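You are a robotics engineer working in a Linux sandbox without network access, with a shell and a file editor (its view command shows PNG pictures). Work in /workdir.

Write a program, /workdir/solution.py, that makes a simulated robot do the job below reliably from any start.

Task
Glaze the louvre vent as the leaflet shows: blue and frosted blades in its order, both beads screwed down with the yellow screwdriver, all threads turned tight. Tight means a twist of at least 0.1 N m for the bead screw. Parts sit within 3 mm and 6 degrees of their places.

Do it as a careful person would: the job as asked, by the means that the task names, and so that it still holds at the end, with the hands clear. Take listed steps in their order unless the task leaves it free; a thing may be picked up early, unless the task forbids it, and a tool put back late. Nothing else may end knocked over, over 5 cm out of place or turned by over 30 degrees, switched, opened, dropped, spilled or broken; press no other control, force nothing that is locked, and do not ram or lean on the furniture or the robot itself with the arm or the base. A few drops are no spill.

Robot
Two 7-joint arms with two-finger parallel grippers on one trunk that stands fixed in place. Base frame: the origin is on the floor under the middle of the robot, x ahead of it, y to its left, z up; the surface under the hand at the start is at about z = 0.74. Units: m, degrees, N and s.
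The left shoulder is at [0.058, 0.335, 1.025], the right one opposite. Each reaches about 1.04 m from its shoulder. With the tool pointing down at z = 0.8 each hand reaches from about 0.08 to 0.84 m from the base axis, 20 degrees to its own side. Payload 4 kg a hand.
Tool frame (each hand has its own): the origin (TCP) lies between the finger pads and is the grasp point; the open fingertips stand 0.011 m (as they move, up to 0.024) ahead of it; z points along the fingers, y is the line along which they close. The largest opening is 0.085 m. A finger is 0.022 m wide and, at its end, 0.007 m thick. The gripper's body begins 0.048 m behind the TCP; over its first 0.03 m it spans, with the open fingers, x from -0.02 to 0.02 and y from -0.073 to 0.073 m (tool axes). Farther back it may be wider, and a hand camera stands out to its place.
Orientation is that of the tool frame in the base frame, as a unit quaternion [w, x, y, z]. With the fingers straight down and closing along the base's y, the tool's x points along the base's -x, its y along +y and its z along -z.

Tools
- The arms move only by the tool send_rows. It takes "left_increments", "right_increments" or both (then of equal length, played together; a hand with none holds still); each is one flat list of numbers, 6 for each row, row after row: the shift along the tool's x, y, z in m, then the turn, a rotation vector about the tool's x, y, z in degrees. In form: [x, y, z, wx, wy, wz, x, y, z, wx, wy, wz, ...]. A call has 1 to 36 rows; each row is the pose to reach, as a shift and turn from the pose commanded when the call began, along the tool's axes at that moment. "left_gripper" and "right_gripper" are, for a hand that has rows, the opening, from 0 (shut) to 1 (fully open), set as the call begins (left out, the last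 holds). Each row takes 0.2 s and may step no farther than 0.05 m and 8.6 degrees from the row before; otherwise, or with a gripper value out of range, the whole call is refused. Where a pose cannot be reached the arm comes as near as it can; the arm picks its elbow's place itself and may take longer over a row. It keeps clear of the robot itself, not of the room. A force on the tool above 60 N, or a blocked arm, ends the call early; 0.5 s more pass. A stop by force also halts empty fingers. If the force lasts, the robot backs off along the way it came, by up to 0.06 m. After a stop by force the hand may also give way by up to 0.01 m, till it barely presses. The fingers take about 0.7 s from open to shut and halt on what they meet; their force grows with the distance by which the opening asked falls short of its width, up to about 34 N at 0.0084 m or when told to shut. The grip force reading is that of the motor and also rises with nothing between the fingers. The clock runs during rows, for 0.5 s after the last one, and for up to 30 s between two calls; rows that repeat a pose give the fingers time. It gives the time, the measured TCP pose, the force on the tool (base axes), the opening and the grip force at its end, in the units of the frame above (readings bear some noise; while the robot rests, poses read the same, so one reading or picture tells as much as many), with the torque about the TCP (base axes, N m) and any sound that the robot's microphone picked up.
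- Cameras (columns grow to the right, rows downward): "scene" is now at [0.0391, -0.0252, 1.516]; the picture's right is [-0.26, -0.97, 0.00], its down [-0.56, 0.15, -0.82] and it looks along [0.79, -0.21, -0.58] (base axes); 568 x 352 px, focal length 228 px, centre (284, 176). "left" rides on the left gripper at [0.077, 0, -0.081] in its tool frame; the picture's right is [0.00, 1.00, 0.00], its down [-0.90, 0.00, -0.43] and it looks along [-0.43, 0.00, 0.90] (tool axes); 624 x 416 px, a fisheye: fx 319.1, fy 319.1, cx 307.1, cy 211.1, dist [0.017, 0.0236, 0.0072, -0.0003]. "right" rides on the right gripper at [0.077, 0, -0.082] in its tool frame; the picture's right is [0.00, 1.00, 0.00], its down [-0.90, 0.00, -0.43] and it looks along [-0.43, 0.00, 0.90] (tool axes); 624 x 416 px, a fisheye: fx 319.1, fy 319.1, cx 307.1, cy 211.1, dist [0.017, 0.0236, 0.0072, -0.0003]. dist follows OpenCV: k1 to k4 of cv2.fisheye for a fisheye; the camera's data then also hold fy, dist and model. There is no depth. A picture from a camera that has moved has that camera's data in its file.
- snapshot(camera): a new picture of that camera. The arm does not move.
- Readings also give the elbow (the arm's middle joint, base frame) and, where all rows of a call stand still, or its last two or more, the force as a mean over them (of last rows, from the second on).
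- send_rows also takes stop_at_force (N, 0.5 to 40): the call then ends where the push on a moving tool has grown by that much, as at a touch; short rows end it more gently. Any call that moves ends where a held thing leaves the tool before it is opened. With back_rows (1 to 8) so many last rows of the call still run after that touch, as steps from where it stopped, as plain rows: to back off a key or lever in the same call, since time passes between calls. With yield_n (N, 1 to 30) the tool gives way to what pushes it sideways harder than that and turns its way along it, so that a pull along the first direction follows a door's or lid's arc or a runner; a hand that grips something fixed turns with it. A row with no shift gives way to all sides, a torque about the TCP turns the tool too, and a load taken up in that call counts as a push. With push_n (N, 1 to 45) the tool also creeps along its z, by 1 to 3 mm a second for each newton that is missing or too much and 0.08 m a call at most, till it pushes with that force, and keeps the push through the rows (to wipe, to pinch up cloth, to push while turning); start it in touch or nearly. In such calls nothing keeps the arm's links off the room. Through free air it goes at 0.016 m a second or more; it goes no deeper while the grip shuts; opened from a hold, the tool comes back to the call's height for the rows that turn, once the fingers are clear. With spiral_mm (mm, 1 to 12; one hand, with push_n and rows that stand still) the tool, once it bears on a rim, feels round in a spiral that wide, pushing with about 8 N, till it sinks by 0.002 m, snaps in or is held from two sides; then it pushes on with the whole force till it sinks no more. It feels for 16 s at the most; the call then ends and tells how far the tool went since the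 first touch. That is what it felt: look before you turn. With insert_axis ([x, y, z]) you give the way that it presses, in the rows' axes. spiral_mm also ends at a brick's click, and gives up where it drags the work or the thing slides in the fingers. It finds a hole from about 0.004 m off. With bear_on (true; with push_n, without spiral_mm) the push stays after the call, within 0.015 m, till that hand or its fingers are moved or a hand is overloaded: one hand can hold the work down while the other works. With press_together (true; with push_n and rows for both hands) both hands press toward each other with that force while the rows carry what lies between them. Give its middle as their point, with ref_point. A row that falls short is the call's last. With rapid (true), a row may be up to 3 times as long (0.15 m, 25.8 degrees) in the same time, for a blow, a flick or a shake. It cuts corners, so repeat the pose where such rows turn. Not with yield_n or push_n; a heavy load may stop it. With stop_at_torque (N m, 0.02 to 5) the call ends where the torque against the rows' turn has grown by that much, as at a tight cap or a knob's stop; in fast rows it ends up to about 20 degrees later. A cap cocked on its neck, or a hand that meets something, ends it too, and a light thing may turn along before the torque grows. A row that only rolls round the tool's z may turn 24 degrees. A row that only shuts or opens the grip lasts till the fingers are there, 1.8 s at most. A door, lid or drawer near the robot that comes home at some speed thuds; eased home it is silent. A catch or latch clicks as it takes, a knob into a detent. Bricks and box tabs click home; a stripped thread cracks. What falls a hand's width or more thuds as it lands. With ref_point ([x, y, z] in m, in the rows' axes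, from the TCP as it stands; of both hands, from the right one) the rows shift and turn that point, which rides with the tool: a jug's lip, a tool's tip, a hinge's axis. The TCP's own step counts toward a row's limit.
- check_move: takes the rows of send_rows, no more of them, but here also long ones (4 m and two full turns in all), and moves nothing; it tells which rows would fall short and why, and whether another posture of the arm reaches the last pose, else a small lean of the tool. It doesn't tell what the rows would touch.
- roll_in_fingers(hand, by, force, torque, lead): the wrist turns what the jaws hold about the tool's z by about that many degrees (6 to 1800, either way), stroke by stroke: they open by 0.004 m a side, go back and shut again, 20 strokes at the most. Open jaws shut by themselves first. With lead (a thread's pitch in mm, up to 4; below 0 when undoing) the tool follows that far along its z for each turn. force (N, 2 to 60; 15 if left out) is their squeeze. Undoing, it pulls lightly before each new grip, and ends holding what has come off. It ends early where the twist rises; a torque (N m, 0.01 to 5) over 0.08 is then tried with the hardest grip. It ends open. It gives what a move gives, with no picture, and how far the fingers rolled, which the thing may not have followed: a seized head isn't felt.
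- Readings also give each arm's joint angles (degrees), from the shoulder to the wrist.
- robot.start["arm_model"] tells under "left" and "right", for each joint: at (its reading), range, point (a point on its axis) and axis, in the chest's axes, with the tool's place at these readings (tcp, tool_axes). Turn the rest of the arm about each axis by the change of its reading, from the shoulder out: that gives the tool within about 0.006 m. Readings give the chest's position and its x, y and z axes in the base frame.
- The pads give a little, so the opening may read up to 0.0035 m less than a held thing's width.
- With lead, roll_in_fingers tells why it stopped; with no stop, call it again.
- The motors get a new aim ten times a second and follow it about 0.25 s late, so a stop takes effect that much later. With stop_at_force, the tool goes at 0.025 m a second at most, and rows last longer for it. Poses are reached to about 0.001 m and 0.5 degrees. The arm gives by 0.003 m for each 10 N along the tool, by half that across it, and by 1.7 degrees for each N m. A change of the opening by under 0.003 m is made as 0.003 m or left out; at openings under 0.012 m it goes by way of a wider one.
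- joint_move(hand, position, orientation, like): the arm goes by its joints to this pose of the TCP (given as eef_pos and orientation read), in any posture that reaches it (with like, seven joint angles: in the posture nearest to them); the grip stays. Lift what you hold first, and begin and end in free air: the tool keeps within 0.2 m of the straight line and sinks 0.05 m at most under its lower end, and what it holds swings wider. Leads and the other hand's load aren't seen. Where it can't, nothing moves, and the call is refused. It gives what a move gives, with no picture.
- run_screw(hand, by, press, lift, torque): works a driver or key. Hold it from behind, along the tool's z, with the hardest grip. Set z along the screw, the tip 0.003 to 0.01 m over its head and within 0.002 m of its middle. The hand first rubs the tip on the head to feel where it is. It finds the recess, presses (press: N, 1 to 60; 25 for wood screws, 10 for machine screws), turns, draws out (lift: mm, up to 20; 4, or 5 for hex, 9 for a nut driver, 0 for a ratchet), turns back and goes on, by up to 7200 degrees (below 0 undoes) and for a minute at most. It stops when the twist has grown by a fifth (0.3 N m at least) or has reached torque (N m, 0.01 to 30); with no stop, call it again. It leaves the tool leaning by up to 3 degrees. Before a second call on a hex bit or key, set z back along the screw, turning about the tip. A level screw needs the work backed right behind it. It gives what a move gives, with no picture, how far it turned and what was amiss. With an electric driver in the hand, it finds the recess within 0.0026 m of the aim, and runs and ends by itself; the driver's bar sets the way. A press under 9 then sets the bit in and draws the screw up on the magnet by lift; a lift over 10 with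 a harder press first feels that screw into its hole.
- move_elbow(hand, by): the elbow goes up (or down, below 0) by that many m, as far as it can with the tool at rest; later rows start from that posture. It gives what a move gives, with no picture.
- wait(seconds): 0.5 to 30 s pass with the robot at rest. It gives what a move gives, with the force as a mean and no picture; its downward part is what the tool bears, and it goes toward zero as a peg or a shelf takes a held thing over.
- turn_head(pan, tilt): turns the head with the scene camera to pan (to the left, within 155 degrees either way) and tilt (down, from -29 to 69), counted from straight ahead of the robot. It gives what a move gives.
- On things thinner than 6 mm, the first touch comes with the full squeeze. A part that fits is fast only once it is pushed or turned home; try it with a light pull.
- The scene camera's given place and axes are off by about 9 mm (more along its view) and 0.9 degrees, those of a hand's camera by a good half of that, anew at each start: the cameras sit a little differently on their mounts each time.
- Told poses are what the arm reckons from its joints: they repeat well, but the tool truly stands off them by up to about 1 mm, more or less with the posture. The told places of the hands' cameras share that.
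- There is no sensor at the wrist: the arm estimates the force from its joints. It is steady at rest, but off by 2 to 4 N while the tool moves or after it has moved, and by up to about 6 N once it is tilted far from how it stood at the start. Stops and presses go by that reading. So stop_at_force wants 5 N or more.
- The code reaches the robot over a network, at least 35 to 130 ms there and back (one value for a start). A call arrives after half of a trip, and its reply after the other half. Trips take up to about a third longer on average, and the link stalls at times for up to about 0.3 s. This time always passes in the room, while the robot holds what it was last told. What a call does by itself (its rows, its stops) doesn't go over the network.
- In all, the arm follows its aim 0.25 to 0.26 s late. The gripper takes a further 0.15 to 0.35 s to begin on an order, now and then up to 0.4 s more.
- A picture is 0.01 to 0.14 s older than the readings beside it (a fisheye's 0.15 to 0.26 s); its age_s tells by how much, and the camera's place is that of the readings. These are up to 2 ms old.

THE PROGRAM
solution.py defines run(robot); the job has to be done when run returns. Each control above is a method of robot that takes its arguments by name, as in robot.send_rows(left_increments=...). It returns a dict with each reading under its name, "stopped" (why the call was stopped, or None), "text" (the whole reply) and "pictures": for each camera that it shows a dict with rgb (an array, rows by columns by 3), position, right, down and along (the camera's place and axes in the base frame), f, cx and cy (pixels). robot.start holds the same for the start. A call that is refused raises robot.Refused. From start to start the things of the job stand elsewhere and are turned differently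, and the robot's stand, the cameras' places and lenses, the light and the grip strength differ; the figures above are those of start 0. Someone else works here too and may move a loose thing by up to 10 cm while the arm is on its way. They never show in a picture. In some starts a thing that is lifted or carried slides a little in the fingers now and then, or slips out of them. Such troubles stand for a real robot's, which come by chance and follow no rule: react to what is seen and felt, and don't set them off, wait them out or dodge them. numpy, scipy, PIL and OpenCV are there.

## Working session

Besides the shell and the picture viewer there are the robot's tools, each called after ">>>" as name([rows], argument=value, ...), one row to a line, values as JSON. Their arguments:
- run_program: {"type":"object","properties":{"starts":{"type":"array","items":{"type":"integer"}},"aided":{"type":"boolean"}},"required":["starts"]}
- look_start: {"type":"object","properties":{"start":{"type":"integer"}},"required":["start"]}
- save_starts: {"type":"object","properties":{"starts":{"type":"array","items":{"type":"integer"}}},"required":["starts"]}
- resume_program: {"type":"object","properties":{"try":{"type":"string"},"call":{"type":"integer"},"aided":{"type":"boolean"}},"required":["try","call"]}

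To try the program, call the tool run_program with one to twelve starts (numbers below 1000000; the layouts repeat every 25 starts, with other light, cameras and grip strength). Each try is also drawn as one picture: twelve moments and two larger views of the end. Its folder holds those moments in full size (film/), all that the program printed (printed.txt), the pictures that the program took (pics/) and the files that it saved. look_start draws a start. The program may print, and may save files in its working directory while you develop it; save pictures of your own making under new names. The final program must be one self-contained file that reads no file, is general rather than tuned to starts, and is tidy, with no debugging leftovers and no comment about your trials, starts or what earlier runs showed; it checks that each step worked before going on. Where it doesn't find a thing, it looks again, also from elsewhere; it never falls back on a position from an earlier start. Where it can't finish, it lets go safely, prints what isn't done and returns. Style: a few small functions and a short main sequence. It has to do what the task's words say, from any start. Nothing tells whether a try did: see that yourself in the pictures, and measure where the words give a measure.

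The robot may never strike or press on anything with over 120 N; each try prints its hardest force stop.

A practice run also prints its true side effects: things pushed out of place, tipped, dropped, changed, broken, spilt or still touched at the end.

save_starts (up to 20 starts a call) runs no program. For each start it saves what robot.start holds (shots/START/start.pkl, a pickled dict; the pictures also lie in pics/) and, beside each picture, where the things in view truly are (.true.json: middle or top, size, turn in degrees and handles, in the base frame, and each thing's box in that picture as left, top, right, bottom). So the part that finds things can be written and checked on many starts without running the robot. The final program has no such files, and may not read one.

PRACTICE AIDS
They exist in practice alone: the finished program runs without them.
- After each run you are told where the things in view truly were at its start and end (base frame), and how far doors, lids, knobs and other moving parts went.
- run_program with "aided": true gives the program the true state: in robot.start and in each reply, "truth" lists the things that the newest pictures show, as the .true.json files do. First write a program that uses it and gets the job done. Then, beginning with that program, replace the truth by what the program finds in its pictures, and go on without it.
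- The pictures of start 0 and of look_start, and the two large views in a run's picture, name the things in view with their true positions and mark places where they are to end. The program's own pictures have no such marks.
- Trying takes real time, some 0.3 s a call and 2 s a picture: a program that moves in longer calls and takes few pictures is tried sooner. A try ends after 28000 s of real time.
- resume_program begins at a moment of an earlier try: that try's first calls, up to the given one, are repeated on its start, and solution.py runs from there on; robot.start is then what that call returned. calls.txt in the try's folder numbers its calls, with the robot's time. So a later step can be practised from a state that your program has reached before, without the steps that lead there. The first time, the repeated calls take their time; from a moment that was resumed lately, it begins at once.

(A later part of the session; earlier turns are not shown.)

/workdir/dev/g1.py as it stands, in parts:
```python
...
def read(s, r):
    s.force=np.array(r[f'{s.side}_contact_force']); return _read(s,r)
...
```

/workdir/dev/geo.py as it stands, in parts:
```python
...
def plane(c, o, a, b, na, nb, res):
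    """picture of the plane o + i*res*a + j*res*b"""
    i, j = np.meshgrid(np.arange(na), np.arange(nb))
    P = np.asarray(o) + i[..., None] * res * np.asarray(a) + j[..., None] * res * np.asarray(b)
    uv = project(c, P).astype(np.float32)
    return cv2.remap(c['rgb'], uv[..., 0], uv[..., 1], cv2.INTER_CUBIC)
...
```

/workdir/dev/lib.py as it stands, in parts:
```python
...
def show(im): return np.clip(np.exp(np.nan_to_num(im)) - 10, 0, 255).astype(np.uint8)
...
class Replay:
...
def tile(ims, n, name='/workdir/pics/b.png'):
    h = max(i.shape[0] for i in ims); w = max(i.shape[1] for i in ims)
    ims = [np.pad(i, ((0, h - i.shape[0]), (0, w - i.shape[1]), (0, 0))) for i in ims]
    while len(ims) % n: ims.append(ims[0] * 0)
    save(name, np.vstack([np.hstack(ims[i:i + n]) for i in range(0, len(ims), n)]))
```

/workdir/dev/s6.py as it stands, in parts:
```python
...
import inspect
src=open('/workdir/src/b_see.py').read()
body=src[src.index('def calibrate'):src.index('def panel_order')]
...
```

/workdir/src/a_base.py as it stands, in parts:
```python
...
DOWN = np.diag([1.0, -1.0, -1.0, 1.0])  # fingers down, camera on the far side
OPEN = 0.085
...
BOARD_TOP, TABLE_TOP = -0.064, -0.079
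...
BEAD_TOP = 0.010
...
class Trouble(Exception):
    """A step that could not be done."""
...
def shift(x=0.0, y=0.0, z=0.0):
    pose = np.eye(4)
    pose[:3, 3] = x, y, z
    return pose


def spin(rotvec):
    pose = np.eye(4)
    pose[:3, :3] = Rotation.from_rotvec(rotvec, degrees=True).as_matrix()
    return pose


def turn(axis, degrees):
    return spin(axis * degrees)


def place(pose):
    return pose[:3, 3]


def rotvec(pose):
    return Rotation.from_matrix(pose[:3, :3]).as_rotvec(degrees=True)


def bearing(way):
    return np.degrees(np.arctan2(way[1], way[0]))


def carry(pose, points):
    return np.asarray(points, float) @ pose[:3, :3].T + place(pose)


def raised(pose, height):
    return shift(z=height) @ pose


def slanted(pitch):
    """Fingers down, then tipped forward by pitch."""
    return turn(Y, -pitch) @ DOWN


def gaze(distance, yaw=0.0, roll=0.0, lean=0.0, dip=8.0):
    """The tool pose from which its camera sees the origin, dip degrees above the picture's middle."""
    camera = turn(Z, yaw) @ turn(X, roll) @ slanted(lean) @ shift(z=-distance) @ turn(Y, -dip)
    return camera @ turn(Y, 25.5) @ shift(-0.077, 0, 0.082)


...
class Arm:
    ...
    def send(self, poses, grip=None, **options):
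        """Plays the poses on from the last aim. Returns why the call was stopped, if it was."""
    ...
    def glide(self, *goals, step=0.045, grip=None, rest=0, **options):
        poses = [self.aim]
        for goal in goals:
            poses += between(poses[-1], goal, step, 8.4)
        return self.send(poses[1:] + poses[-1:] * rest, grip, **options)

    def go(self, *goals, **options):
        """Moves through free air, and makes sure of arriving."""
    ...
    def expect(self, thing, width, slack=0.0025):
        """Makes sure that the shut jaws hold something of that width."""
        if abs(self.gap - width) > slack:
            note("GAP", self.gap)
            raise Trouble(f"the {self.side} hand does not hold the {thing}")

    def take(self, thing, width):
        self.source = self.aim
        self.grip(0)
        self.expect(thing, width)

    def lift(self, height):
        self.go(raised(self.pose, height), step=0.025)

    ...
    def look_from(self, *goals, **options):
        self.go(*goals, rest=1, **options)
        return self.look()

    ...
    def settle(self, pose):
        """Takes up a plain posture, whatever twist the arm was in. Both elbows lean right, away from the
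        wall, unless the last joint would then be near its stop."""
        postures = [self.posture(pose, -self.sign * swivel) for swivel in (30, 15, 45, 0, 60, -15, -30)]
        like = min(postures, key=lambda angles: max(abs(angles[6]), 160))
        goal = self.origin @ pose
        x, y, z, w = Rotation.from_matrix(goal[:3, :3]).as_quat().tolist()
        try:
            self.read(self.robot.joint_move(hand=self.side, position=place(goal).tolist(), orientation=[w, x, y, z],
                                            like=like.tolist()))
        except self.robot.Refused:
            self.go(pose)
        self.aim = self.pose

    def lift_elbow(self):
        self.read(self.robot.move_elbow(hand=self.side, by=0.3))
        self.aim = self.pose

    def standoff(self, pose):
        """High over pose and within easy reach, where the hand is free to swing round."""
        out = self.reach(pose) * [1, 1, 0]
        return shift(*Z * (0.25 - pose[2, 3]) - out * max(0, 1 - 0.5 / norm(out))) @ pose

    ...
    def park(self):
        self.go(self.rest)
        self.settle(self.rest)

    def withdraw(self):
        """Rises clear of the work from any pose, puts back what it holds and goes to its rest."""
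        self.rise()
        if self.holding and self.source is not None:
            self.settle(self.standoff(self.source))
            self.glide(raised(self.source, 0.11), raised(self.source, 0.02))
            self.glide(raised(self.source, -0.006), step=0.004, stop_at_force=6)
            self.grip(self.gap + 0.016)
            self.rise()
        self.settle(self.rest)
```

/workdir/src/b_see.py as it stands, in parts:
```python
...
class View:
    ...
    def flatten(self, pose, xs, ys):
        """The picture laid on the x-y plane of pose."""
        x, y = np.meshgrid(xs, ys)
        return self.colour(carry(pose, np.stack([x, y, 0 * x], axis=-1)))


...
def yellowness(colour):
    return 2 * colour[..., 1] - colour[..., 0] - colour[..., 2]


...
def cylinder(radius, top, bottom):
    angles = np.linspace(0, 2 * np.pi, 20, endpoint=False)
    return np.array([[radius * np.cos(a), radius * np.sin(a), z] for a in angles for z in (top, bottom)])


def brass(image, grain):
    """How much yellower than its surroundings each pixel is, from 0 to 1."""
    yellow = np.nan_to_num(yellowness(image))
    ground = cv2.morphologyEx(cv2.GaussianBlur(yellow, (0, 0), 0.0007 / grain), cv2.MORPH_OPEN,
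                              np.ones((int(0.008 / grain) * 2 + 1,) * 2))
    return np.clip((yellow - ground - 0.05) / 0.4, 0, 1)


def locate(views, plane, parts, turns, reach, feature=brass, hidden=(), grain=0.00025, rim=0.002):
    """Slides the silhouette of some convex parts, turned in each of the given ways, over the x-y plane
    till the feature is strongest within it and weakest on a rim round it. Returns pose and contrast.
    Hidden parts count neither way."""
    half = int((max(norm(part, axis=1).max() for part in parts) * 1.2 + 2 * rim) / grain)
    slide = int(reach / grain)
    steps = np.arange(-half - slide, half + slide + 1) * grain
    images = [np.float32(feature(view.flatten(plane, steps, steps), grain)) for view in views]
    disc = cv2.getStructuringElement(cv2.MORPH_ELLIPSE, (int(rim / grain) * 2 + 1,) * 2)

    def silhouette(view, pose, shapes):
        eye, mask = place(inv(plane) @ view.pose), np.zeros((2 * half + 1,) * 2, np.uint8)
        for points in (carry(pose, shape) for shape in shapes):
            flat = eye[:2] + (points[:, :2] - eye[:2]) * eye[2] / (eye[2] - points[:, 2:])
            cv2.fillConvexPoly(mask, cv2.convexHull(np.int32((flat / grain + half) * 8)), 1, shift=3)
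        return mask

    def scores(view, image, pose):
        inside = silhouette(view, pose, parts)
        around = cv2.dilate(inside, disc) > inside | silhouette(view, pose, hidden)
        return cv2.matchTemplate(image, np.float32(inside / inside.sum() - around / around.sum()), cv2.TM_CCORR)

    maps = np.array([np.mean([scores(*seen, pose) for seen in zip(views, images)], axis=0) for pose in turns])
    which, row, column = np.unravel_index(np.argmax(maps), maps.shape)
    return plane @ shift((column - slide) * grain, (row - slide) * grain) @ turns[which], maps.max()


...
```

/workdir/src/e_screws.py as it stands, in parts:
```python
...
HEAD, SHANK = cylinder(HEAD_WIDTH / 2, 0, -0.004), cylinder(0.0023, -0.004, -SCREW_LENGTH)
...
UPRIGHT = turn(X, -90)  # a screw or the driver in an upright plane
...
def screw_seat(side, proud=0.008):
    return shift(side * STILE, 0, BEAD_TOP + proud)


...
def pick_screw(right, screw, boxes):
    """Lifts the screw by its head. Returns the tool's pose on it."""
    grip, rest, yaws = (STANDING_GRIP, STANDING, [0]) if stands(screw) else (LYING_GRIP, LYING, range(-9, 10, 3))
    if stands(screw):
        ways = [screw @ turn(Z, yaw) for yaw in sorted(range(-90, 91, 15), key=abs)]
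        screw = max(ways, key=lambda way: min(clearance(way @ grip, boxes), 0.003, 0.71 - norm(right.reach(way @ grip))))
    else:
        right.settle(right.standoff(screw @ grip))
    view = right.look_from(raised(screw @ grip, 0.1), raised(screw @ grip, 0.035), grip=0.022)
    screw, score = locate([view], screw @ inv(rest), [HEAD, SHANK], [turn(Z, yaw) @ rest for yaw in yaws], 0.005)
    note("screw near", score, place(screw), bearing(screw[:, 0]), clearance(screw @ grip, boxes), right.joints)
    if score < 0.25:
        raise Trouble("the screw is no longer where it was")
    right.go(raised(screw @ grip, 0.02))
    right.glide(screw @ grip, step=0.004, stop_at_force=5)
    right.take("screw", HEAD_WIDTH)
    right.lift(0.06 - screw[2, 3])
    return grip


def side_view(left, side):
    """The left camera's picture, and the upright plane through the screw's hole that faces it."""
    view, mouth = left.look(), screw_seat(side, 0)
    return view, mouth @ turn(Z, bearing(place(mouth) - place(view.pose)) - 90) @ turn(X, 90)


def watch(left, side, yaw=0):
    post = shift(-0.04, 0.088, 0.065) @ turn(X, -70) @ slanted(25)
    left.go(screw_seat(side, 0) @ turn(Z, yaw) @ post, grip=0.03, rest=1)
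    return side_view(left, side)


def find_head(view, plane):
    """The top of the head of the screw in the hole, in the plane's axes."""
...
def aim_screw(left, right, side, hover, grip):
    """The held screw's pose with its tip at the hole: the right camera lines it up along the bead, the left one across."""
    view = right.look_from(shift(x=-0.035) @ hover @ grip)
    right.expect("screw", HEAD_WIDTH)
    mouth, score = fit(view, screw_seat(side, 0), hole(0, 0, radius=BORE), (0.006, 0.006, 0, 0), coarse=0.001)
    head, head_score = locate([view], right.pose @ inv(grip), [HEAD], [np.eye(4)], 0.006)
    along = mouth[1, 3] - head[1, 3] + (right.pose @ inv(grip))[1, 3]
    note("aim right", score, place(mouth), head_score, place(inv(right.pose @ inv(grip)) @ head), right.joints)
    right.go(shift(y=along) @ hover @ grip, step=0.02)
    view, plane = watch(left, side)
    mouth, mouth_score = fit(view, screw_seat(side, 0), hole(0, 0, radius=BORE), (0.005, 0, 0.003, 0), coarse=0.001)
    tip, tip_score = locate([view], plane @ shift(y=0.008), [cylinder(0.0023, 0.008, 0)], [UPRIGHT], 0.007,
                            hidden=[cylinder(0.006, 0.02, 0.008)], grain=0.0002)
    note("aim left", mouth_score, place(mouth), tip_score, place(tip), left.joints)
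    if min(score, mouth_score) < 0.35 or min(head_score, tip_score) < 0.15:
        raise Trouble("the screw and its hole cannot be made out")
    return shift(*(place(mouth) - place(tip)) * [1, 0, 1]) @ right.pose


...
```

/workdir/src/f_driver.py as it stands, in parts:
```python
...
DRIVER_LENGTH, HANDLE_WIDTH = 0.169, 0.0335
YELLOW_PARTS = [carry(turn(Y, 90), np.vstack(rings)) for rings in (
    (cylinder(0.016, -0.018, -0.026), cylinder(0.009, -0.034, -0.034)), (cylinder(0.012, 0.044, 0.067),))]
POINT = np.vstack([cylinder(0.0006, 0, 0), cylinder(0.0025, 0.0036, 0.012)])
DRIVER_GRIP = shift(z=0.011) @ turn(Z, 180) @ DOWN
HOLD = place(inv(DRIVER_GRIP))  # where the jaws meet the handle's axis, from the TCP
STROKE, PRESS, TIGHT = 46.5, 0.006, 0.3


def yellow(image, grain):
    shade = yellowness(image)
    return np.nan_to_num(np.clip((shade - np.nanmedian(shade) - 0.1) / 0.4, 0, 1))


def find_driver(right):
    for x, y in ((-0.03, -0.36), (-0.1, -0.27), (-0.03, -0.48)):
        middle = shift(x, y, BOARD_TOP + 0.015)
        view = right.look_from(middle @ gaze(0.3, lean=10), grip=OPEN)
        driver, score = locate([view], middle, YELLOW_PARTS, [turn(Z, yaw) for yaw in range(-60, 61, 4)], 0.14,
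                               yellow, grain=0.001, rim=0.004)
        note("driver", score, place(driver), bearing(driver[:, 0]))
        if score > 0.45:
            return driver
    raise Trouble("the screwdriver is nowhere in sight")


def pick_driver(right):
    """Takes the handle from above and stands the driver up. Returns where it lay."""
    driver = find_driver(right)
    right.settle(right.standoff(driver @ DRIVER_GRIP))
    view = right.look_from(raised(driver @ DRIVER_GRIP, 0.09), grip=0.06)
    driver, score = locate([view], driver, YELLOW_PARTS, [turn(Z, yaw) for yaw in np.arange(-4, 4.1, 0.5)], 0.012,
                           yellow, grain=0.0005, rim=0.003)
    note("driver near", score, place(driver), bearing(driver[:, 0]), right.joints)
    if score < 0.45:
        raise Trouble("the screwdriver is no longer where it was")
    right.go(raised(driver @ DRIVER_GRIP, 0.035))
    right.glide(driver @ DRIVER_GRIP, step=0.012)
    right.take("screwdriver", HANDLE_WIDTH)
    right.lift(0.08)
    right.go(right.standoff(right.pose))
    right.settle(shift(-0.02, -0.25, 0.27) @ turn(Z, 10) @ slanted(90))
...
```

View /workdir/pics/b.png

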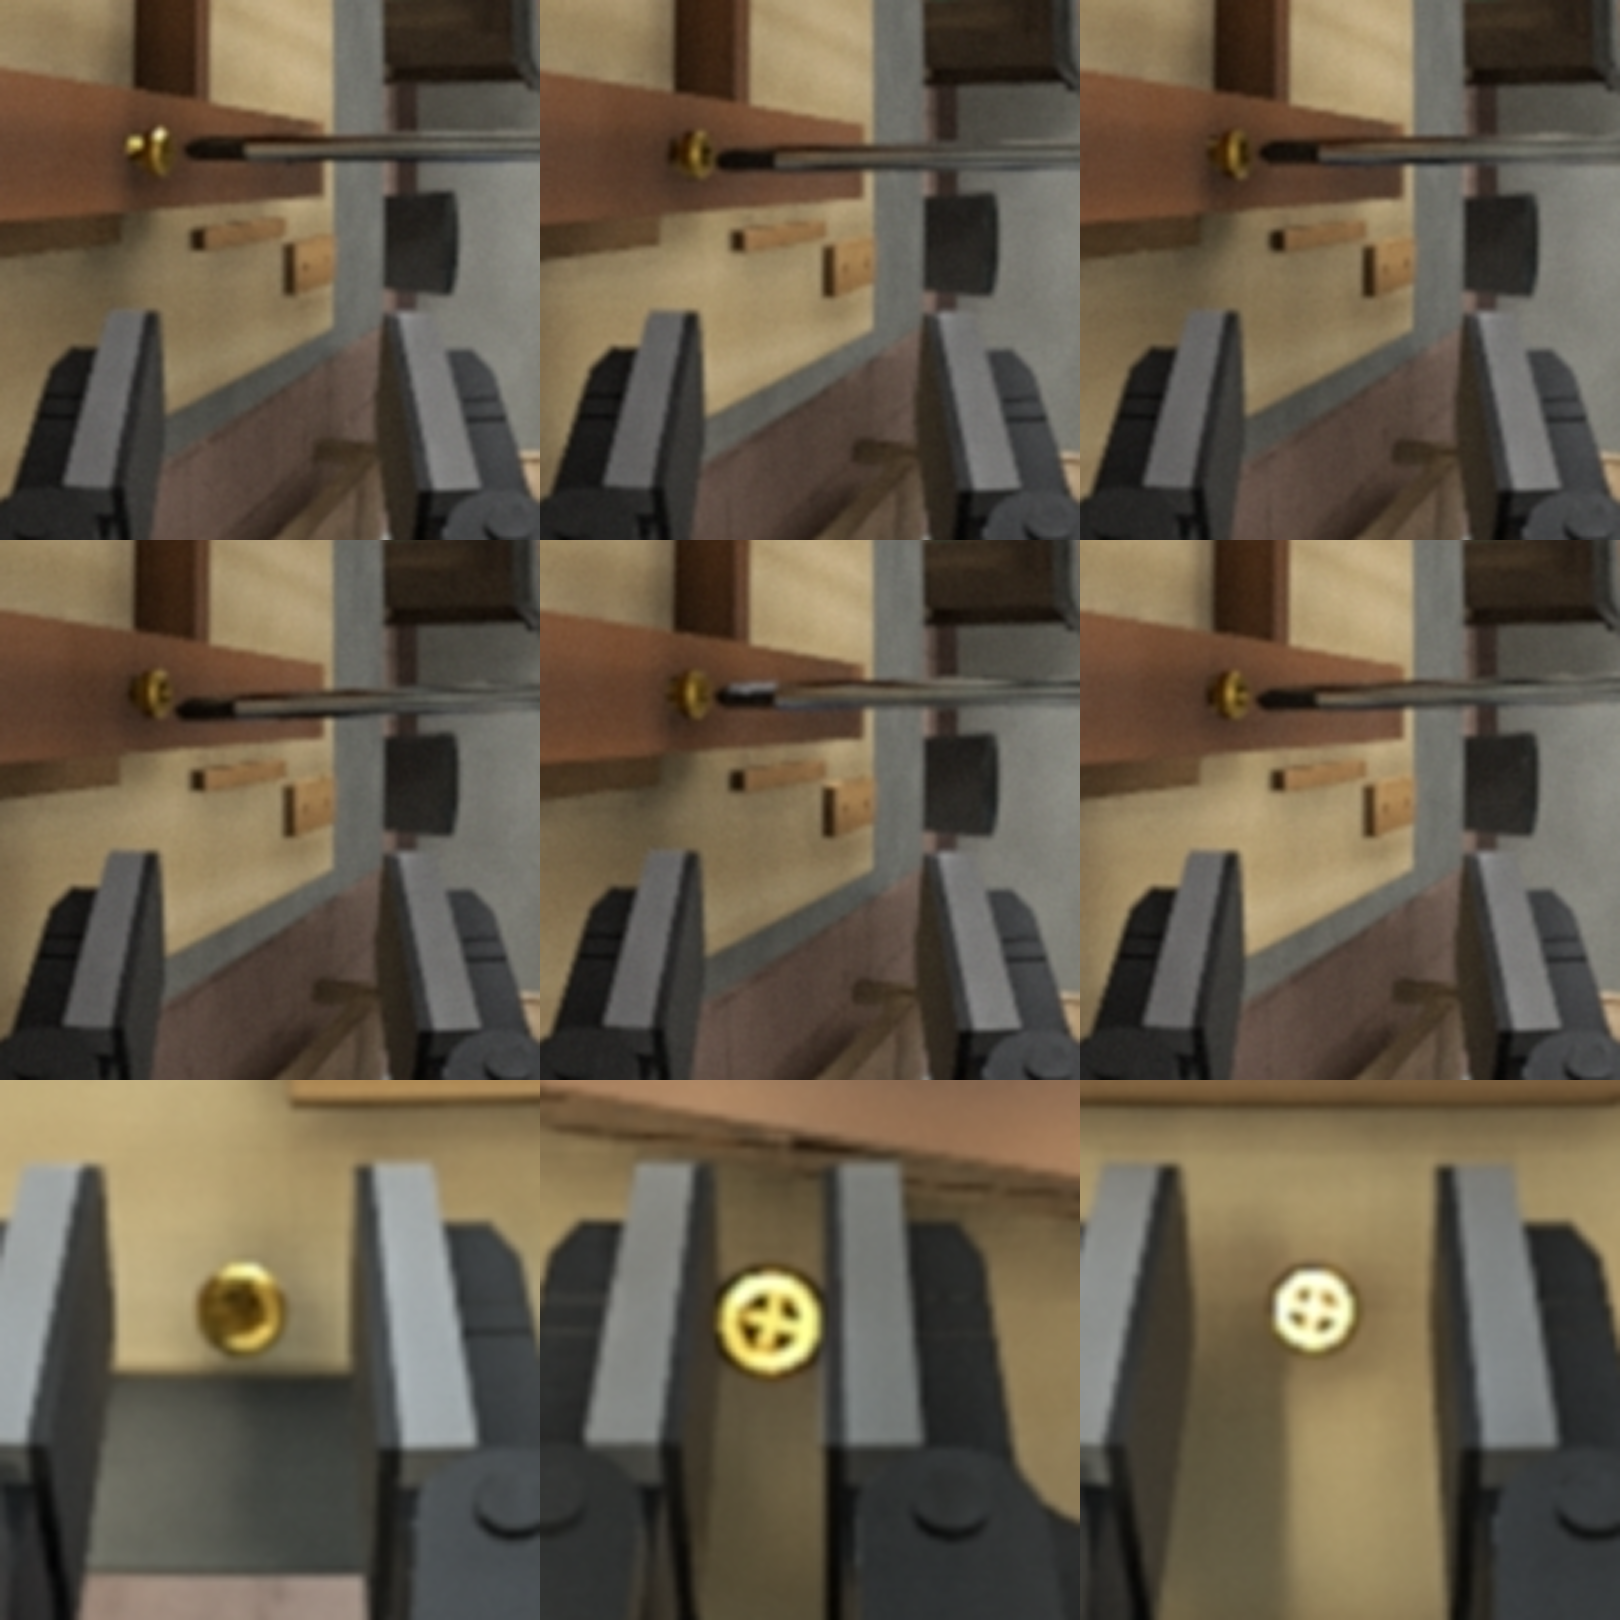

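```bash
cd /workdir; cat > dev/g4.py <<'EOF'
exec(open('/workdir/dev/lib.py').read())
np.set_printoptions(precision=2, suppress=True, linewidth=220)
def jac(model, q):
    m=model['right']; T=np.eye(4); ax=[]; pt=[]
    for at,p,a,qq in zip(m['at'],m['point'],m['axis'],q):
        p=np.array(p); a=np.array(a); ax.append(T[:3,:3]@a); pt.append(carry(T,p))
        T=T@shift(*p)@turn(a,qq-at)@shift(*-p)
    tcp=carry(T,m['tcp'])
    return np.array([np.r_[np.cross(a,tcp-p),a] for a,p in zip(ax,pt)]).T
S=[]
for run in ('021_start16','021_start1'):
    rows,model=pickle.load(open(f'/workdir/pics/rows_{run}.pkl','rb'))
    d=lambda r: np.r_[place(r['pose'])-place(r['aim']), np.radians(rotvec(r['pose']@inv(r['aim'])))]
    for i,r in enumerate(rows):
        if not r['press']: continue
        nb=[x for x in rows[max(0,i-12):i+12] if not x['press'] and abs(x['n']-r['n'])<30]
        free=np.mean([d(x) for x in nb],axis=0)
        S.append((jac(model,r['j']), r['pose'][:3,:3]@r['tip'], d(r)-free, r['f'][2]-np.mean([x['f'][2] for x in nb]), r, run))
W=np.array([1/0.0004]*3+[1/np.radians(0.17)]*3)
def cross(r): return np.array([[0,-r[2],r[1]],[r[2],0,-r[0]],[-r[1],r[0],0]])
def solve(k,s):
    J,r,dd,fz=s[:4]; G=np.vstack([np.eye(3),cross(r)]); C=J@np.diag(np.exp(-k))@J.T@G
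    A=np.vstack([C*W[:,None],[0,0,1/1.2],[1/3,0,0],[0,1/3,0]]); b=np.r_[dd*W,fz/1.2,0,0]
    F=np.linalg.lstsq(A,b,rcond=None)[0]
    return F,A@F-b,G.T@C
k0=np.log([500,500,500,500,200,200,100.])
res=least_squares(lambda k: np.r_[np.concatenate([solve(k,s)[1] for s in S[::2]]),(k-k0)/1.5],k0,loss='soft_l1')
print(np.exp(res.x), np.std(np.array([solve(res.x,s)[1] for s in S]),axis=0))
for s in S[:8]+S[128:136]+S[147:165]+S[260:264]:
    F,e,Ct=solve(res.x,s); r=s[4]
    hd=bearing(r['pose'][:3,2]); g=Ct[:,2]/Ct[2,2]
    print(s[5][4:],r['n'],'F',F,'tool heading',round(hd),'give',g,'in tool f/l',carry(turn(Z,-hd),g)[:2],'C',np.diag(Ct)*1000,'off',(carry(r['pose'],r['tip'])-r['head'])*1000)
EOF
python3 dev/g4.py
```

```text
[ 100.64 1231.53  948.14  765.28  462.51  353.98    8.95] [0.9  0.52 0.48 0.92 1.1  0.91 0.79 0.23 0.13]
start16 164 F [ 0.17 -0.03  8.28] tool heading 48 give [0.37 0.28 1.  ] in tool f/l [ 0.46 -0.09] C [3.18 7.39 1.06] off [ 2.81  0.52 -0.72]
start16 165 F [-1.17 -0.63  7.7 ] tool heading 24 give [0.47 0.19 1.  ] in tool f/l [ 0.5  -0.02] C [2.04 8.55 1.13] off [ 2.26 -0.49 -1.71]
start16 166 F [0.37 0.01 7.2 ] tool heading 1 give [0.46 0.07 1.  ] in tool f/l [0.46 0.06] C [1.43 9.12 1.05] off [ 1.6  -1.59 -1.78]
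start16 167 F [-0.05 -0.14  8.09] tool heading -22 give [ 0.4  -0.03  1.  ] in tool f/l [0.39 0.12] C [1.76 8.64 0.95] off [ 0.46 -1.94 -1.86]
start16 173 F [-0.05 -0.04  7.14] tool heading 48 give [0.37 0.29 1.  ] in tool f/l [ 0.46 -0.08] C [3.19 7.37 1.06] off [ 2.06  0.89 -2.14]
start16 174 F [0.13 0.04 6.49] tool heading 24 give [0.46 0.2  1.  ] in tool f/l [ 0.5  -0.01] C [2.05 8.54 1.13] off [ 1.98  0.26 -2.15]
start16 175 F [0.05 0.08 6.92] tool heading 1 give [0.46 0.07 1.  ] in tool f/l [0.46 0.06] C [1.42 9.12 1.05] off [ 1.55 -0.49 -2.31]
start16 176 F [-0.14  0.01  7.71] tool heading -22 give [ 0.4  -0.03  1.  ] in tool f/l [0.38 0.13] C [1.76 8.63 0.95] off [ 0.31 -1.18 -2.31]
start16 495 F [-0.26 -0.14  6.36] tool heading 48 give [0.37 0.29 1.  ] in tool f/l [ 0.46 -0.08] C [3.15 7.35 1.06] off [ 1.5   1.16 -2.68]
start16 496 F [-1.02 -0.44  6.19] tool heading 24 give [0.47 0.18 1.  ] in tool f/l [ 0.5  -0.03] C [2.03 8.5  1.12] off [ 1.06  0.1  -2.71]
start16 497 F [-0.17 -0.01  5.8 ] tool heading 1 give [0.46 0.06 1.  ] in tool f/l [0.46 0.05] C [1.43 9.06 1.04] off [-0.29 -0.2  -3.02]
start16 498 F [-0.12  0.01  6.76] tool heading -23 give [ 0.4  -0.03  1.  ] in tool f/l [0.38 0.12] C [1.77 8.56 0.95] off [-0.35 -0.23 -2.91]
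start16 504 F [-0.04 -0.04  6.19] tool heading 47 give [0.37 0.29 1.  ] in tool f/l [ 0.46 -0.08] C [3.13 7.36 1.06] off [ 1.45  0.92 -2.58]
start16 505 F [-2.49 -1.08  7.14] tool heading 24 give [0.46 0.19 1.  ] in tool f/l [ 0.5  -0.02] C [2.03 8.48 1.12] off [ 0.6   0.81 -2.73]
start16 506 F [0.03 0.08 6.14] tool heading 1 give [0.46 0.06 1.  ] in tool f/l [0.46 0.05] C [1.43 9.03 1.04] off [-0.17  0.18 -2.77]
start16 507 F [-0.21  0.03  6.93] tool heading -23 give [ 0.4  -0.04  1.  ] in tool f/l [0.38 0.12] C [1.77 8.55 0.95] off [-0.56  0.42 -2.92]
start16 554 F [-0.47 -0.26 11.13] tool heading 53 give [0.42 0.36 1.  ] in tool f/l [ 0.54 -0.12] C [3.54 4.86 0.78] off [ 1.43  1.57 -0.36]
start16 555 F [-1.85 -1.02 10.47] tool heading 30 give [0.51 0.3  1.  ] in tool f/l [0.59 0.  ] C [2.32 6.12 0.83] off [ 1.45  1.06 -1.16]
start16 556 F [-0.21 -0.07  9.84] tool heading 7 give [0.51 0.2  1.  ] in tool f/l [0.53 0.14] C [1.48 6.9  0.78] off [ 1.32  0.53 -1.25]
start16 557 F [-0.42 -0.09 10.84] tool heading -17 give [0.47 0.04 1.  ] in tool f/l [0.44 0.17] C [1.61 6.66 0.71] off [ 0.89 -0.01 -1.3 ]
start16 563 F [-0.85 -0.49 10.26] tool heading 53 give [0.42 0.37 1.  ] in tool f/l [ 0.55 -0.11] C [3.56 4.84 0.77] off [ 0.55  1.54 -1.5 ]
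start16 564 F [-1.49 -0.7   9.69] tool heading 30 give [0.51 0.3  1.  ] in tool f/l [0.59 0.  ] C [2.33 6.11 0.82] off [ 0.76  1.48 -1.81]
start16 565 F [0.03 0.08 9.47] tool heading 6 give [0.5  0.19 1.  ] in tool f/l [0.52 0.13] C [1.47 6.89 0.76] off [ 0.52  0.71 -1.76]
start16 566 F [-0.51 -0.02 10.49] tool heading -17 give [0.46 0.04 1.  ] in tool f/l [0.43 0.17] C [1.6  6.66 0.7 ] off [ 0.66  0.33 -1.84]
start16 572 F [-0.31 -0.34 13.83] tool heading 53 give [0.46 0.34 1.  ] in tool f/l [ 0.54 -0.16] C [3.55 4.86 0.77] off [4.16 1.18 1.31]
start16 573 F [-0.17 -0.2  12.91] tool heading 30 give [0.52 0.24 1.  ] in tool f/l [ 0.57 -0.05] C [2.31 6.13 0.81] off [ 4.64 -0.09  1.21]
start16 574 F [-1.15 -0.67 14.45] tool heading 6 give [0.49 0.14 1.  ] in tool f/l [0.5  0.08] C [1.44 6.9  0.77] off [ 3.54 -1.99  1.17]
start16 575 F [-0.59 -0.43 14.55] tool heading -17 give [0.44 0.01 1.  ] in tool f/l [0.41 0.13] C [1.57 6.64 0.7 ] off [ 2.43 -3.2   0.91]
start16 581 F [-0.62 -0.34 13.11] tool heading 53 give [0.43 0.35 1.  ] in tool f/l [ 0.53 -0.13] C [3.54 4.83 0.77] off [2.25 1.59 0.61]
start16 582 F [-1.   -0.39 11.13] tool heading 30 give [0.5  0.28 1.  ] in tool f/l [ 0.57 -0.01] C [2.34 6.06 0.81] off [ 1.6   1.39 -0.5 ]
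start16 583 F [ 0.22  0.12 11.02] tool heading 7 give [0.48 0.19 1.  ] in tool f/l [0.5  0.13] C [1.46 6.85 0.76] off [ 1.75  0.39 -0.44]
start16 584 F [-0.05 -0.01 10.75] tool heading -17 give [0.45 0.06 1.  ] in tool f/l [0.41 0.18] C [1.58 6.62 0.69] off [ 1.3  -0.15 -1.49]
start16 590 F [-0.36 -0.14 10.05] tool heading 53 give [0.42 0.34 1.  ] in tool f/l [ 0.53 -0.13] C [3.52 4.83 0.77] off [ 1.2   0.57 -1.58]
start16 591 F [-1.68 -0.89 10.07] tool heading 30 give [0.5  0.27 1.  ] in tool f/l [ 0.57 -0.02] C [2.3  6.06 0.8 ] off [ 0.86 -0.21 -1.57]
start16 836 F [-0.45 -0.26  7.78] tool heading 7 give [0.49 0.16 1.  ] in tool f/l [0.51 0.1 ] C [1.46 6.86 0.76] off [ 1.27 -0.13 -3.3 ]
start16 837 F [-0.64 -0.19  8.47] tool heading -16 give [0.44 0.02 1.  ] in tool f/l [0.42 0.14] C [1.56 6.65 0.7 ] off [ 0.38 -0.4  -3.04]
start16 838 F [-0.83 -0.15  8.71] tool heading -23 give [ 0.42 -0.03  1.  ] in tool f/l [0.4  0.14] C [1.8  6.37 0.68] off [ 0.14 -0.22 -3.04]
start1 182 F [-0.13 -0.23  6.26] tool heading 50 give [0.38 0.26 1.  ] in tool f/l [ 0.44 -0.12] C [3.73 7.19 1.08] off [ 3.15 -0.26 -2.19]
```

```bash
cd /workdir; cp -r src src_021; python3 - <<'EOF'
import re
p='src/f_driver.py'; s=open(p).read()
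head=s[:s.index('YELLOW_PARTS')]
new=head+'''YELLOW_PARTS = [carry(turn(Y, 90), np.vstack(rings)) for rings in (
    (cylinder(0.016, -0.018, -0.026), cylinder(0.009, -0.034, -0.034)), (cylinder(0.012, 0.044, 0.067),))]
POINT = np.vstack([cylinder(0.0006, 0, 0), cylinder(0.0025, 0.0036, 0.012)])
DRIVER_GRIP = shift(z=0.011) @ turn(Z, 180) @ DOWN
HOLD = place(inv(DRIVER_GRIP))  # where the jaws meet the handle's axis, from the TCP
STROKE = 46.5  # to either side: a quarter turn and the play of the cross
STAGES = np.linspace(STROKE, -STROKE, 4)
RECESS, PRESS, TIGHT = 0.0025, 0.0045, 0.25


def yellow(image, grain):
    shade = yellowness(image)
    return np.nan_to_num(np.clip((shade - np.nanmedian(shade) - 0.1) / 0.4, 0, 1))


def find_driver(right):
    for x, y in ((-0.03, -0.36), (-0.13, -0.25), (-0.1, -0.55), (0.1, -0.45), (0, 0), (-0.15, 0), (-0.1, -0.75)):
        middle = shift(x, y, ground(x, y) + 0.015)
        view = right.look_from(middle @ gaze(0.3, lean=10), grip=OPEN)
        driver, score = locate([view], middle, YELLOW_PARTS, [turn(Z, yaw) for yaw in range(0, 360, 4)], 0.14,
                               yellow, grain=0.001, rim=0.004)
        note("driver", score, place(driver), bearing(driver[:, 0]))
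        if score > 0.42:
            return raised(driver, ground(*driver[:2, 3]) - ground(x, y))
    raise Trouble("the screwdriver is nowhere in sight")


class Driver:
    """The screwdriver in the right hand."""

    def __init__(self, right):
        self.right, self.home, self.tip = right, None, None

    def pick(self):
        """Takes the handle from above. The place where it first lay is its home."""
        right, driver = self.right, find_driver(self.right)
        right.settle(right.standoff(driver @ DRIVER_GRIP))
        view = right.look_from(raised(driver @ DRIVER_GRIP, 0.09), grip=0.06)
        driver, score = locate([view], driver, YELLOW_PARTS, [turn(Z, yaw) for yaw in range(-6, 7)], 0.025,
                               yellow, grain=0.0005, rim=0.003)
        note("driver near", score, place(driver), bearing(driver[:, 0]), right.joints)
        if score < 0.3:
            raise Trouble("the screwdriver is no longer where it was")
        right.go(raised(driver @ DRIVER_GRIP, 0.035))
        right.glide(driver @ DRIVER_GRIP, step=0.005, stop_at_force=8)
        self.home = driver if self.home is None else self.home
        right.take("screwdriver", HANDLE_WIDTH)
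        self.track(np.array([-DRIVER_LENGTH, 0, 0.023]))
        right.lift(0.08)

    def track(self, tip):
        """Notes where the tip now is in the hand, and so how the hand must stand to lay the driver back."""
        self.tip, lean = tip, spin(np.degrees(np.cross(-X, (tip - HOLD) / norm(tip - HOLD))))
        self.right.source = self.home @ shift(DRIVER_LENGTH) @ turn(Z, 180) @ DOWN @ inv(shift(*tip) @ lean)

    def stand_up(self):
        upright = shift(-0.02, -0.27, 0.23) @ turn(Z, 10) @ slanted(90)
        self.right.roll_joint(0)
        self.right.go(upright)
        self.right.settle(upright)
        note("upright", self.right.joints)


class Bit:
    """The driver's tip over one screw. The handle creeps in the jaws, so a Kalman filter keeps track of the
    tip in the hand, of the screw's head, and of the extra offset that the arm has at the end of a stroke."""

    def __init__(self, left, driver, side):
        self.left, self.right, self.driver, self.side = left, driver.right, driver, side
        self.state = np.r_[driver.tip, place(screw_seat(side)), 0, 0, 0]
        self.doubt = np.diag(np.square([4, 8, 8, 2, 1.5, 2, 1, 1, 1]) * 1e-6)
        self.heading = bearing(self.state[3:6] - self.right.shoulder)
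        self.angle, self.idle = STROKE, np.zeros(len(STAGES) - 1)

    def head(self, angle):
        return self.state[3:6] - self.state[6:] * (STROKE - angle) / (2 * STROKE)

    def pose(self, angle, height, press=0.0):
        """The tool's pose with the driver upright and its tip at that height over the head. Under a press
        the arm gives upward and forward, which is allowed for."""
        shaft = carry(slanted(90), self.state[:3] - HOLD)
        tool = turn(Z, self.heading + angle) @ spin(np.degrees(np.cross(shaft / norm(shaft), -Z))) @ slanted(90)
        give = carry(turn(Z, self.heading), carry(turn(Z, angle), X) * 0.32 + X * 0.2) + Z
        return shift(*self.head(angle) + height * Z - press * give) @ tool @ shift(*-self.state[:3])

    def swing(self, end, height, press=0.0, first=(), rest=0):
        angles = np.linspace(self.angle, end, int(abs(end - self.angle) / 8) + 2)[1:]
        stopped = self.right.send([*first, *(self.pose(angle, height, press) for angle in [*angles, *[end] * rest])])
        self.angle = end
        if stopped:
            raise Trouble(stopped)

    def observe(self, view, plane, reach=0.005):
        """Takes in how the tip stands to the head in a picture. Returns the height of the head."""
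        self.right.expect("screwdriver", HANDLE_WIDTH, 0.005)
        head, tool, eye = find_head(view, plane), self.right.pose, place(inv(plane) @ view.pose)
        ways = np.array([plane[:3, 0], Z - plane[:3, 2] * eye[1] / eye[2]])
        rows = np.hstack([ways @ tool[:3, :3], -ways, ways * (STROKE - self.angle) / (2 * STROKE)])
        guess = plane @ shift(*head[:2] + rows @ self.state + ways @ place(tool))
        tip, score = locate([view], guess, [POINT], [UPRIGHT], reach, lambda image, _: -image[..., 0], grain=0.0002)
        note("see", int(self.angle), score, np.round(head[:2] * 1000, 1), np.round(place(inv(guess) @ tip)[:2] * 1000, 1), np.round(self.state * 1000, 1), np.round((carry(tool, self.state[:3]) - self.head(self.angle)) * 1000, 1))
        if score < 0.15:
            raise Trouble("the screwdriver's tip cannot be made out")
        gain = self.doubt @ rows.T @ inv(rows @ self.doubt @ rows.T + np.diag([0.0004, 0.001]) ** 2)
        self.state += gain @ place(inv(guess) @ tip)[:2]
        self.doubt -= gain @ rows @ self.doubt
        self.driver.track(self.state[:3].copy())
        return head[1]

    def line_up(self, height, reach):
        """Looks at the tip from two sides, at the start of a stroke."""
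        self.right.go(self.pose(STROKE, height))
        for yaw in (45, 0):
            self.observe(*watch(self.left, self.side, yaw), reach)

    def twist(self):
        """The mean of what the arm feels and of what its lag tells, in N m."""
        lag = rotvec(self.right.pose @ inv(self.right.aim))[2]
        note("  twist", (self.right.torque[2] + lag / 1.7) / 2, self.right.torque[2], lag, np.round((carry(self.right.pose, self.state[:3]) - self.head(self.angle)) * 1000, 1), self.right.gap)
        return (self.right.torque[2] + lag / 1.7) / 2

    def tare(self):
        """A stroke through the air shows what the arm reads without a load."""
        self.right.aim = self.right.pose
        for stage, end in enumerate(STAGES[1:]):
            self.swing(end, 0.005)
            self.idle[stage] = self.twist()

    def stroke(self):
        """Sets the tip into the head, turns and draws it out. Returns "tight", "astray" or None."""
        self.right.aim, outcome = self.right.pose, None
        setting = [self.pose(STROKE, *depth) for depth in ((0.002,), (0,), (-RECESS,), (-RECESS, PRESS))]
        for stage, end in enumerate(STAGES[1:]):
            self.swing(end, -RECESS, PRESS, first=[] if stage else setting)
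            twist = self.twist() - self.idle[stage]
            if norm((carry(self.right.pose, self.state[:3]) - self.head(end))[:2]) > 0.003:
                outcome = "astray"
            elif twist > TIGHT:
                self.swing(end - 7.5, -RECESS, PRESS)
                outcome = "tight" if self.twist() - self.idle[stage] > TIGHT else None
            else:
                self.idle[stage] += 0.3 * twist
            if outcome:
                break
        if outcome == "tight":
            self.swing(self.angle + 4, -RECESS, rest=2)
        self.swing(self.angle, 0.004, first=[self.pose(self.angle, -RECESS)], rest=1)
        self.doubt += np.diag(np.square([0.5, 1, 1, 0.15, 0.15, 0.25, 0.1, 0.1, 0.1]) * 1e-6)
        note("stroke", outcome, self.idle)
        return outcome


def tighten_screw(left, right, again, side, driver):
    """Turns one screw tight, while the left camera watches."""
    if not right.holding:
        driver.pick()
        driver.stand_up()
    bit, outcome = Bit(left, driver, side), None
    right.go(bit.pose(0, 0.05))
    right.lift_elbow()
    bit.line_up(0.016, 0.012)
    bit.line_up(0.005, 0.005)
    bit.tare()
    for _ in range(32):
        if bit.observe(*side_view(left, side)) < 0.0052 and outcome == "tight":
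            break
        bit.swing(STROKE, 0.004, rest=1)
        if outcome == "astray":
            bit.line_up(0.004, 0.005)
        else:
            bit.observe(*side_view(left, side))
        outcome = bit.stroke()
    else:
        raise Trouble("the screw does not come tight")
    note("tight", right.joints, left.joints)
    left.park()
    right.go(bit.pose(0, 0.05))


def return_driver(left, right, again, driver):
    for _ in range(3):
        right.withdraw()
        off = inv(driver.home) @ find_driver(right)
        note("driver back", place(off), bearing(off[:, 0]))
        if norm(place(off)) < 0.025 and abs(bearing(off[:, 0])) < 15:
            return right.park()
        driver.pick()
    raise Trouble("the screwdriver does not stay in its place")


'''
open(p,'w').write(new)

p='src/a_base.py'; s=open(p).read()
s=s.replace('''        except self.robot.Refused:
            self.go(pose)
        self.aim = self.pose
''','''        except self.robot.Refused:
            self.roll_joint(like[6])
            self.go(pose)
        self.aim = self.pose

    def roll_joint(self, angle):
        """Rolls the tool till the last joint stands at that angle."""
        roll = self.sign * (angle - self.joints[6])
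        self.go(self.pose @ turn(Z, roll / 2), self.pose @ turn(Z, roll))
''')
s=s.replace('''        if self.holding and self.source is not None:
            self.settle(self.standoff(self.source))
''','''        if self.holding and self.source is not None:
            self.settle(self.standoff(self.rest))
            self.settle(self.standoff(self.source))
''')
s=s.replace('''def slanted(pitch):''','''def ground(x, y):
    """The height of what a loose thing would lie on there."""
    if abs(x) < 0.096 and abs(y) < 0.15:
        return BEAD_TOP
    return BOARD_TOP if abs(x + 0.025) < 0.165 and abs(y) < 0.42 else TABLE_TOP


def slanted(pitch):''')
open(p,'w').write(s)

p='src/b_see.py'; s=open(p).read()
old=s[s.index('def brass(image'):s.index('def locate(')]
s=s.replace(old,'''def excess(shade, grain):
    """By how much each pixel stands out above its surroundings."""
    shade = np.nan_to_num(shade)
    return shade - cv2.morphologyEx(cv2.GaussianBlur(shade, (0, 0), 0.0007 / grain), cv2.MORPH_OPEN,
                                    np.ones((int(0.008 / grain) * 2 + 1,) * 2))


def brass(image, grain):
    return np.clip((excess(yellowness(image), grain) - 0.05) / 0.4, 0, 1)


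def gleam(image, grain):
    """Brass seen from above, where it may glare white."""
    return np.maximum(brass(image, grain), np.clip((excess(image[..., 0], grain) - 0.1) / 0.25, 0, 1))


''')
open(p,'w').write(s)

p='src/e_screws.py'; s=open(p).read()
s=s.replace("[turn(Z, yaw) @ rest for yaw in yaws], 0.005)","[turn(Z, yaw) @ rest for yaw in yaws], 0.005, gleam)")
s=s.replace("locate([view], right.pose @ inv(grip), [HEAD], [np.eye(4)], 0.006)","locate([view], right.pose @ inv(grip), [HEAD], [np.eye(4)], 0.006, gleam)")
open(p,'w').write(s)
EOF
cat > dev/g5.py <<'EOF'
exec(open('/workdir/dev/lib.py').read())
exec(open('/workdir/src_021/f_driver.py').read()); 
exec(open('/workdir/src_021/t_noblades.py').read())
_loc=locate; ims=[]
def note(*a): pass
def locate(views, plane, parts, turns, reach, feature=brass, **k):
    if feature is gleam:
        a=_loc(views,plane,parts,turns,reach,brass,**k); b=_loc(views,plane,parts,turns,reach,gleam,**k)
        print(rb.n,'brass',round(a[1],2),'gleam',round(b[1],2),np.round((place(b[0])-place(a[0]))*1000,1),round(bearing(b[0][:,0])-bearing(a[0][:,0])))
        st=np.arange(-0.02,0.02,0.00025); f=views[0].flatten(plane,st,st); ims.append(np.vstack([show(f),np.uint8(np.dstack([gleam(f,0.00025)*255]*3))]))
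        return a
    if feature is yellow and len(turns)>25:
        a=_loc(views,plane,parts,turns,reach,feature,**k); b=_loc(views,plane,parts,[turn(Z,y) for y in range(90,270,4)],reach,feature,**k)
        print(rb.n,'driver',round(a[1],2),'flipped',round(b[1],2))
        return a
    return _loc(views,plane,parts,turns,reach,feature,**k)
for r in ('021_start1','021_start4','021_start11','021_start16'):
    rb=Replay(r); rb.rec=rb.rec[:165]; print(r)
    try: run(rb)
    except (Done,Trouble) as e: print(e)
tile(ims,10)
EOF
python3 dev/g5.py
```

```text
021_start1
74 driver 0.72 flipped 0.56
102 brass 0.25 gleam 0.59 [0.3 0.3 0. ] 0
109 brass 0.52 gleam 0.4 [0. 0. 0.] 0
122 driver 0.68 flipped 0.54
131 brass 0.75 gleam 0.59 [0.3 0.3 0. ] 0
near screw: the right hand cannot reach its place
(141, 'send_rows')
021_start4
74 driver 0.63 flipped 0.51
88 brass 0.75 gleam 0.79 [ 0.2 -0.1  0. ] 0
95 brass 0.61 gleam 0.35 [-0.2 -0.   0. ] 0
108 driver 0.63 flipped 0.5
122 brass 0.79 gleam 0.41 [ 0.3 -1.2  0. ] 0
near screw: stopped in row 5 (right hand): the held thing left the tool; the commanded pose is now the measured one
133 driver 0.62 flipped 0.5
142 brass 0.71 gleam 0.73 [ 0.1 -0.2  0. ] 0
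151 brass 0.73 gleam 0.5 [ 3.4  0.9 -0. ] 0
(165, 'send_rows')
021_start11
74 driver 0.63 flipped 0.5
82 brass 0.73 gleam 0.34 [-2. -5.  0.] 0
89 brass 0.7 gleam 0.46 [-0.   0.2 -0. ] 0
102 driver 0.64 flipped 0.52
114 brass 0.05 gleam 0.76 [0.3 0.3 0. ] 0
near screw: the screw is no longer where it was
120 driver 0.62 flipped 0.5
128 brass 0.08 gleam 0.74 [-1.5  2.8  0. ] 0
near screw: the screw is no longer where it was
134 driver 0.6 flipped 0.49
146 brass 0.14 gleam 0.77 [0.3 0.5 0. ] 0
near screw: the screw is no longer where it was
152 driver 0.62 flipped 0.5
160 brass 0.12 gleam 0.72 [0.8 2.5 0. ] 0
near screw: the screw is no longer where it was
near screw
021_start16
74 driver 0.65 flipped 0.51
84 brass 0.81 gleam 0.76 [ 0.3 -0.3  0. ] 0
91 brass 0.71 gleam 0.39 [ 0.2  0.3 -0. ] 0
108 driver 0.63 flipped 0.49
118 brass 0.78 gleam 0.7 [ 0.3 -0.3  0. ] 0
125 brass 0.78 gleam 0.47 [6.9 1.5 0. ] 0
138 driver 0.65 flipped 0.51
(150, 'send_rows')
```

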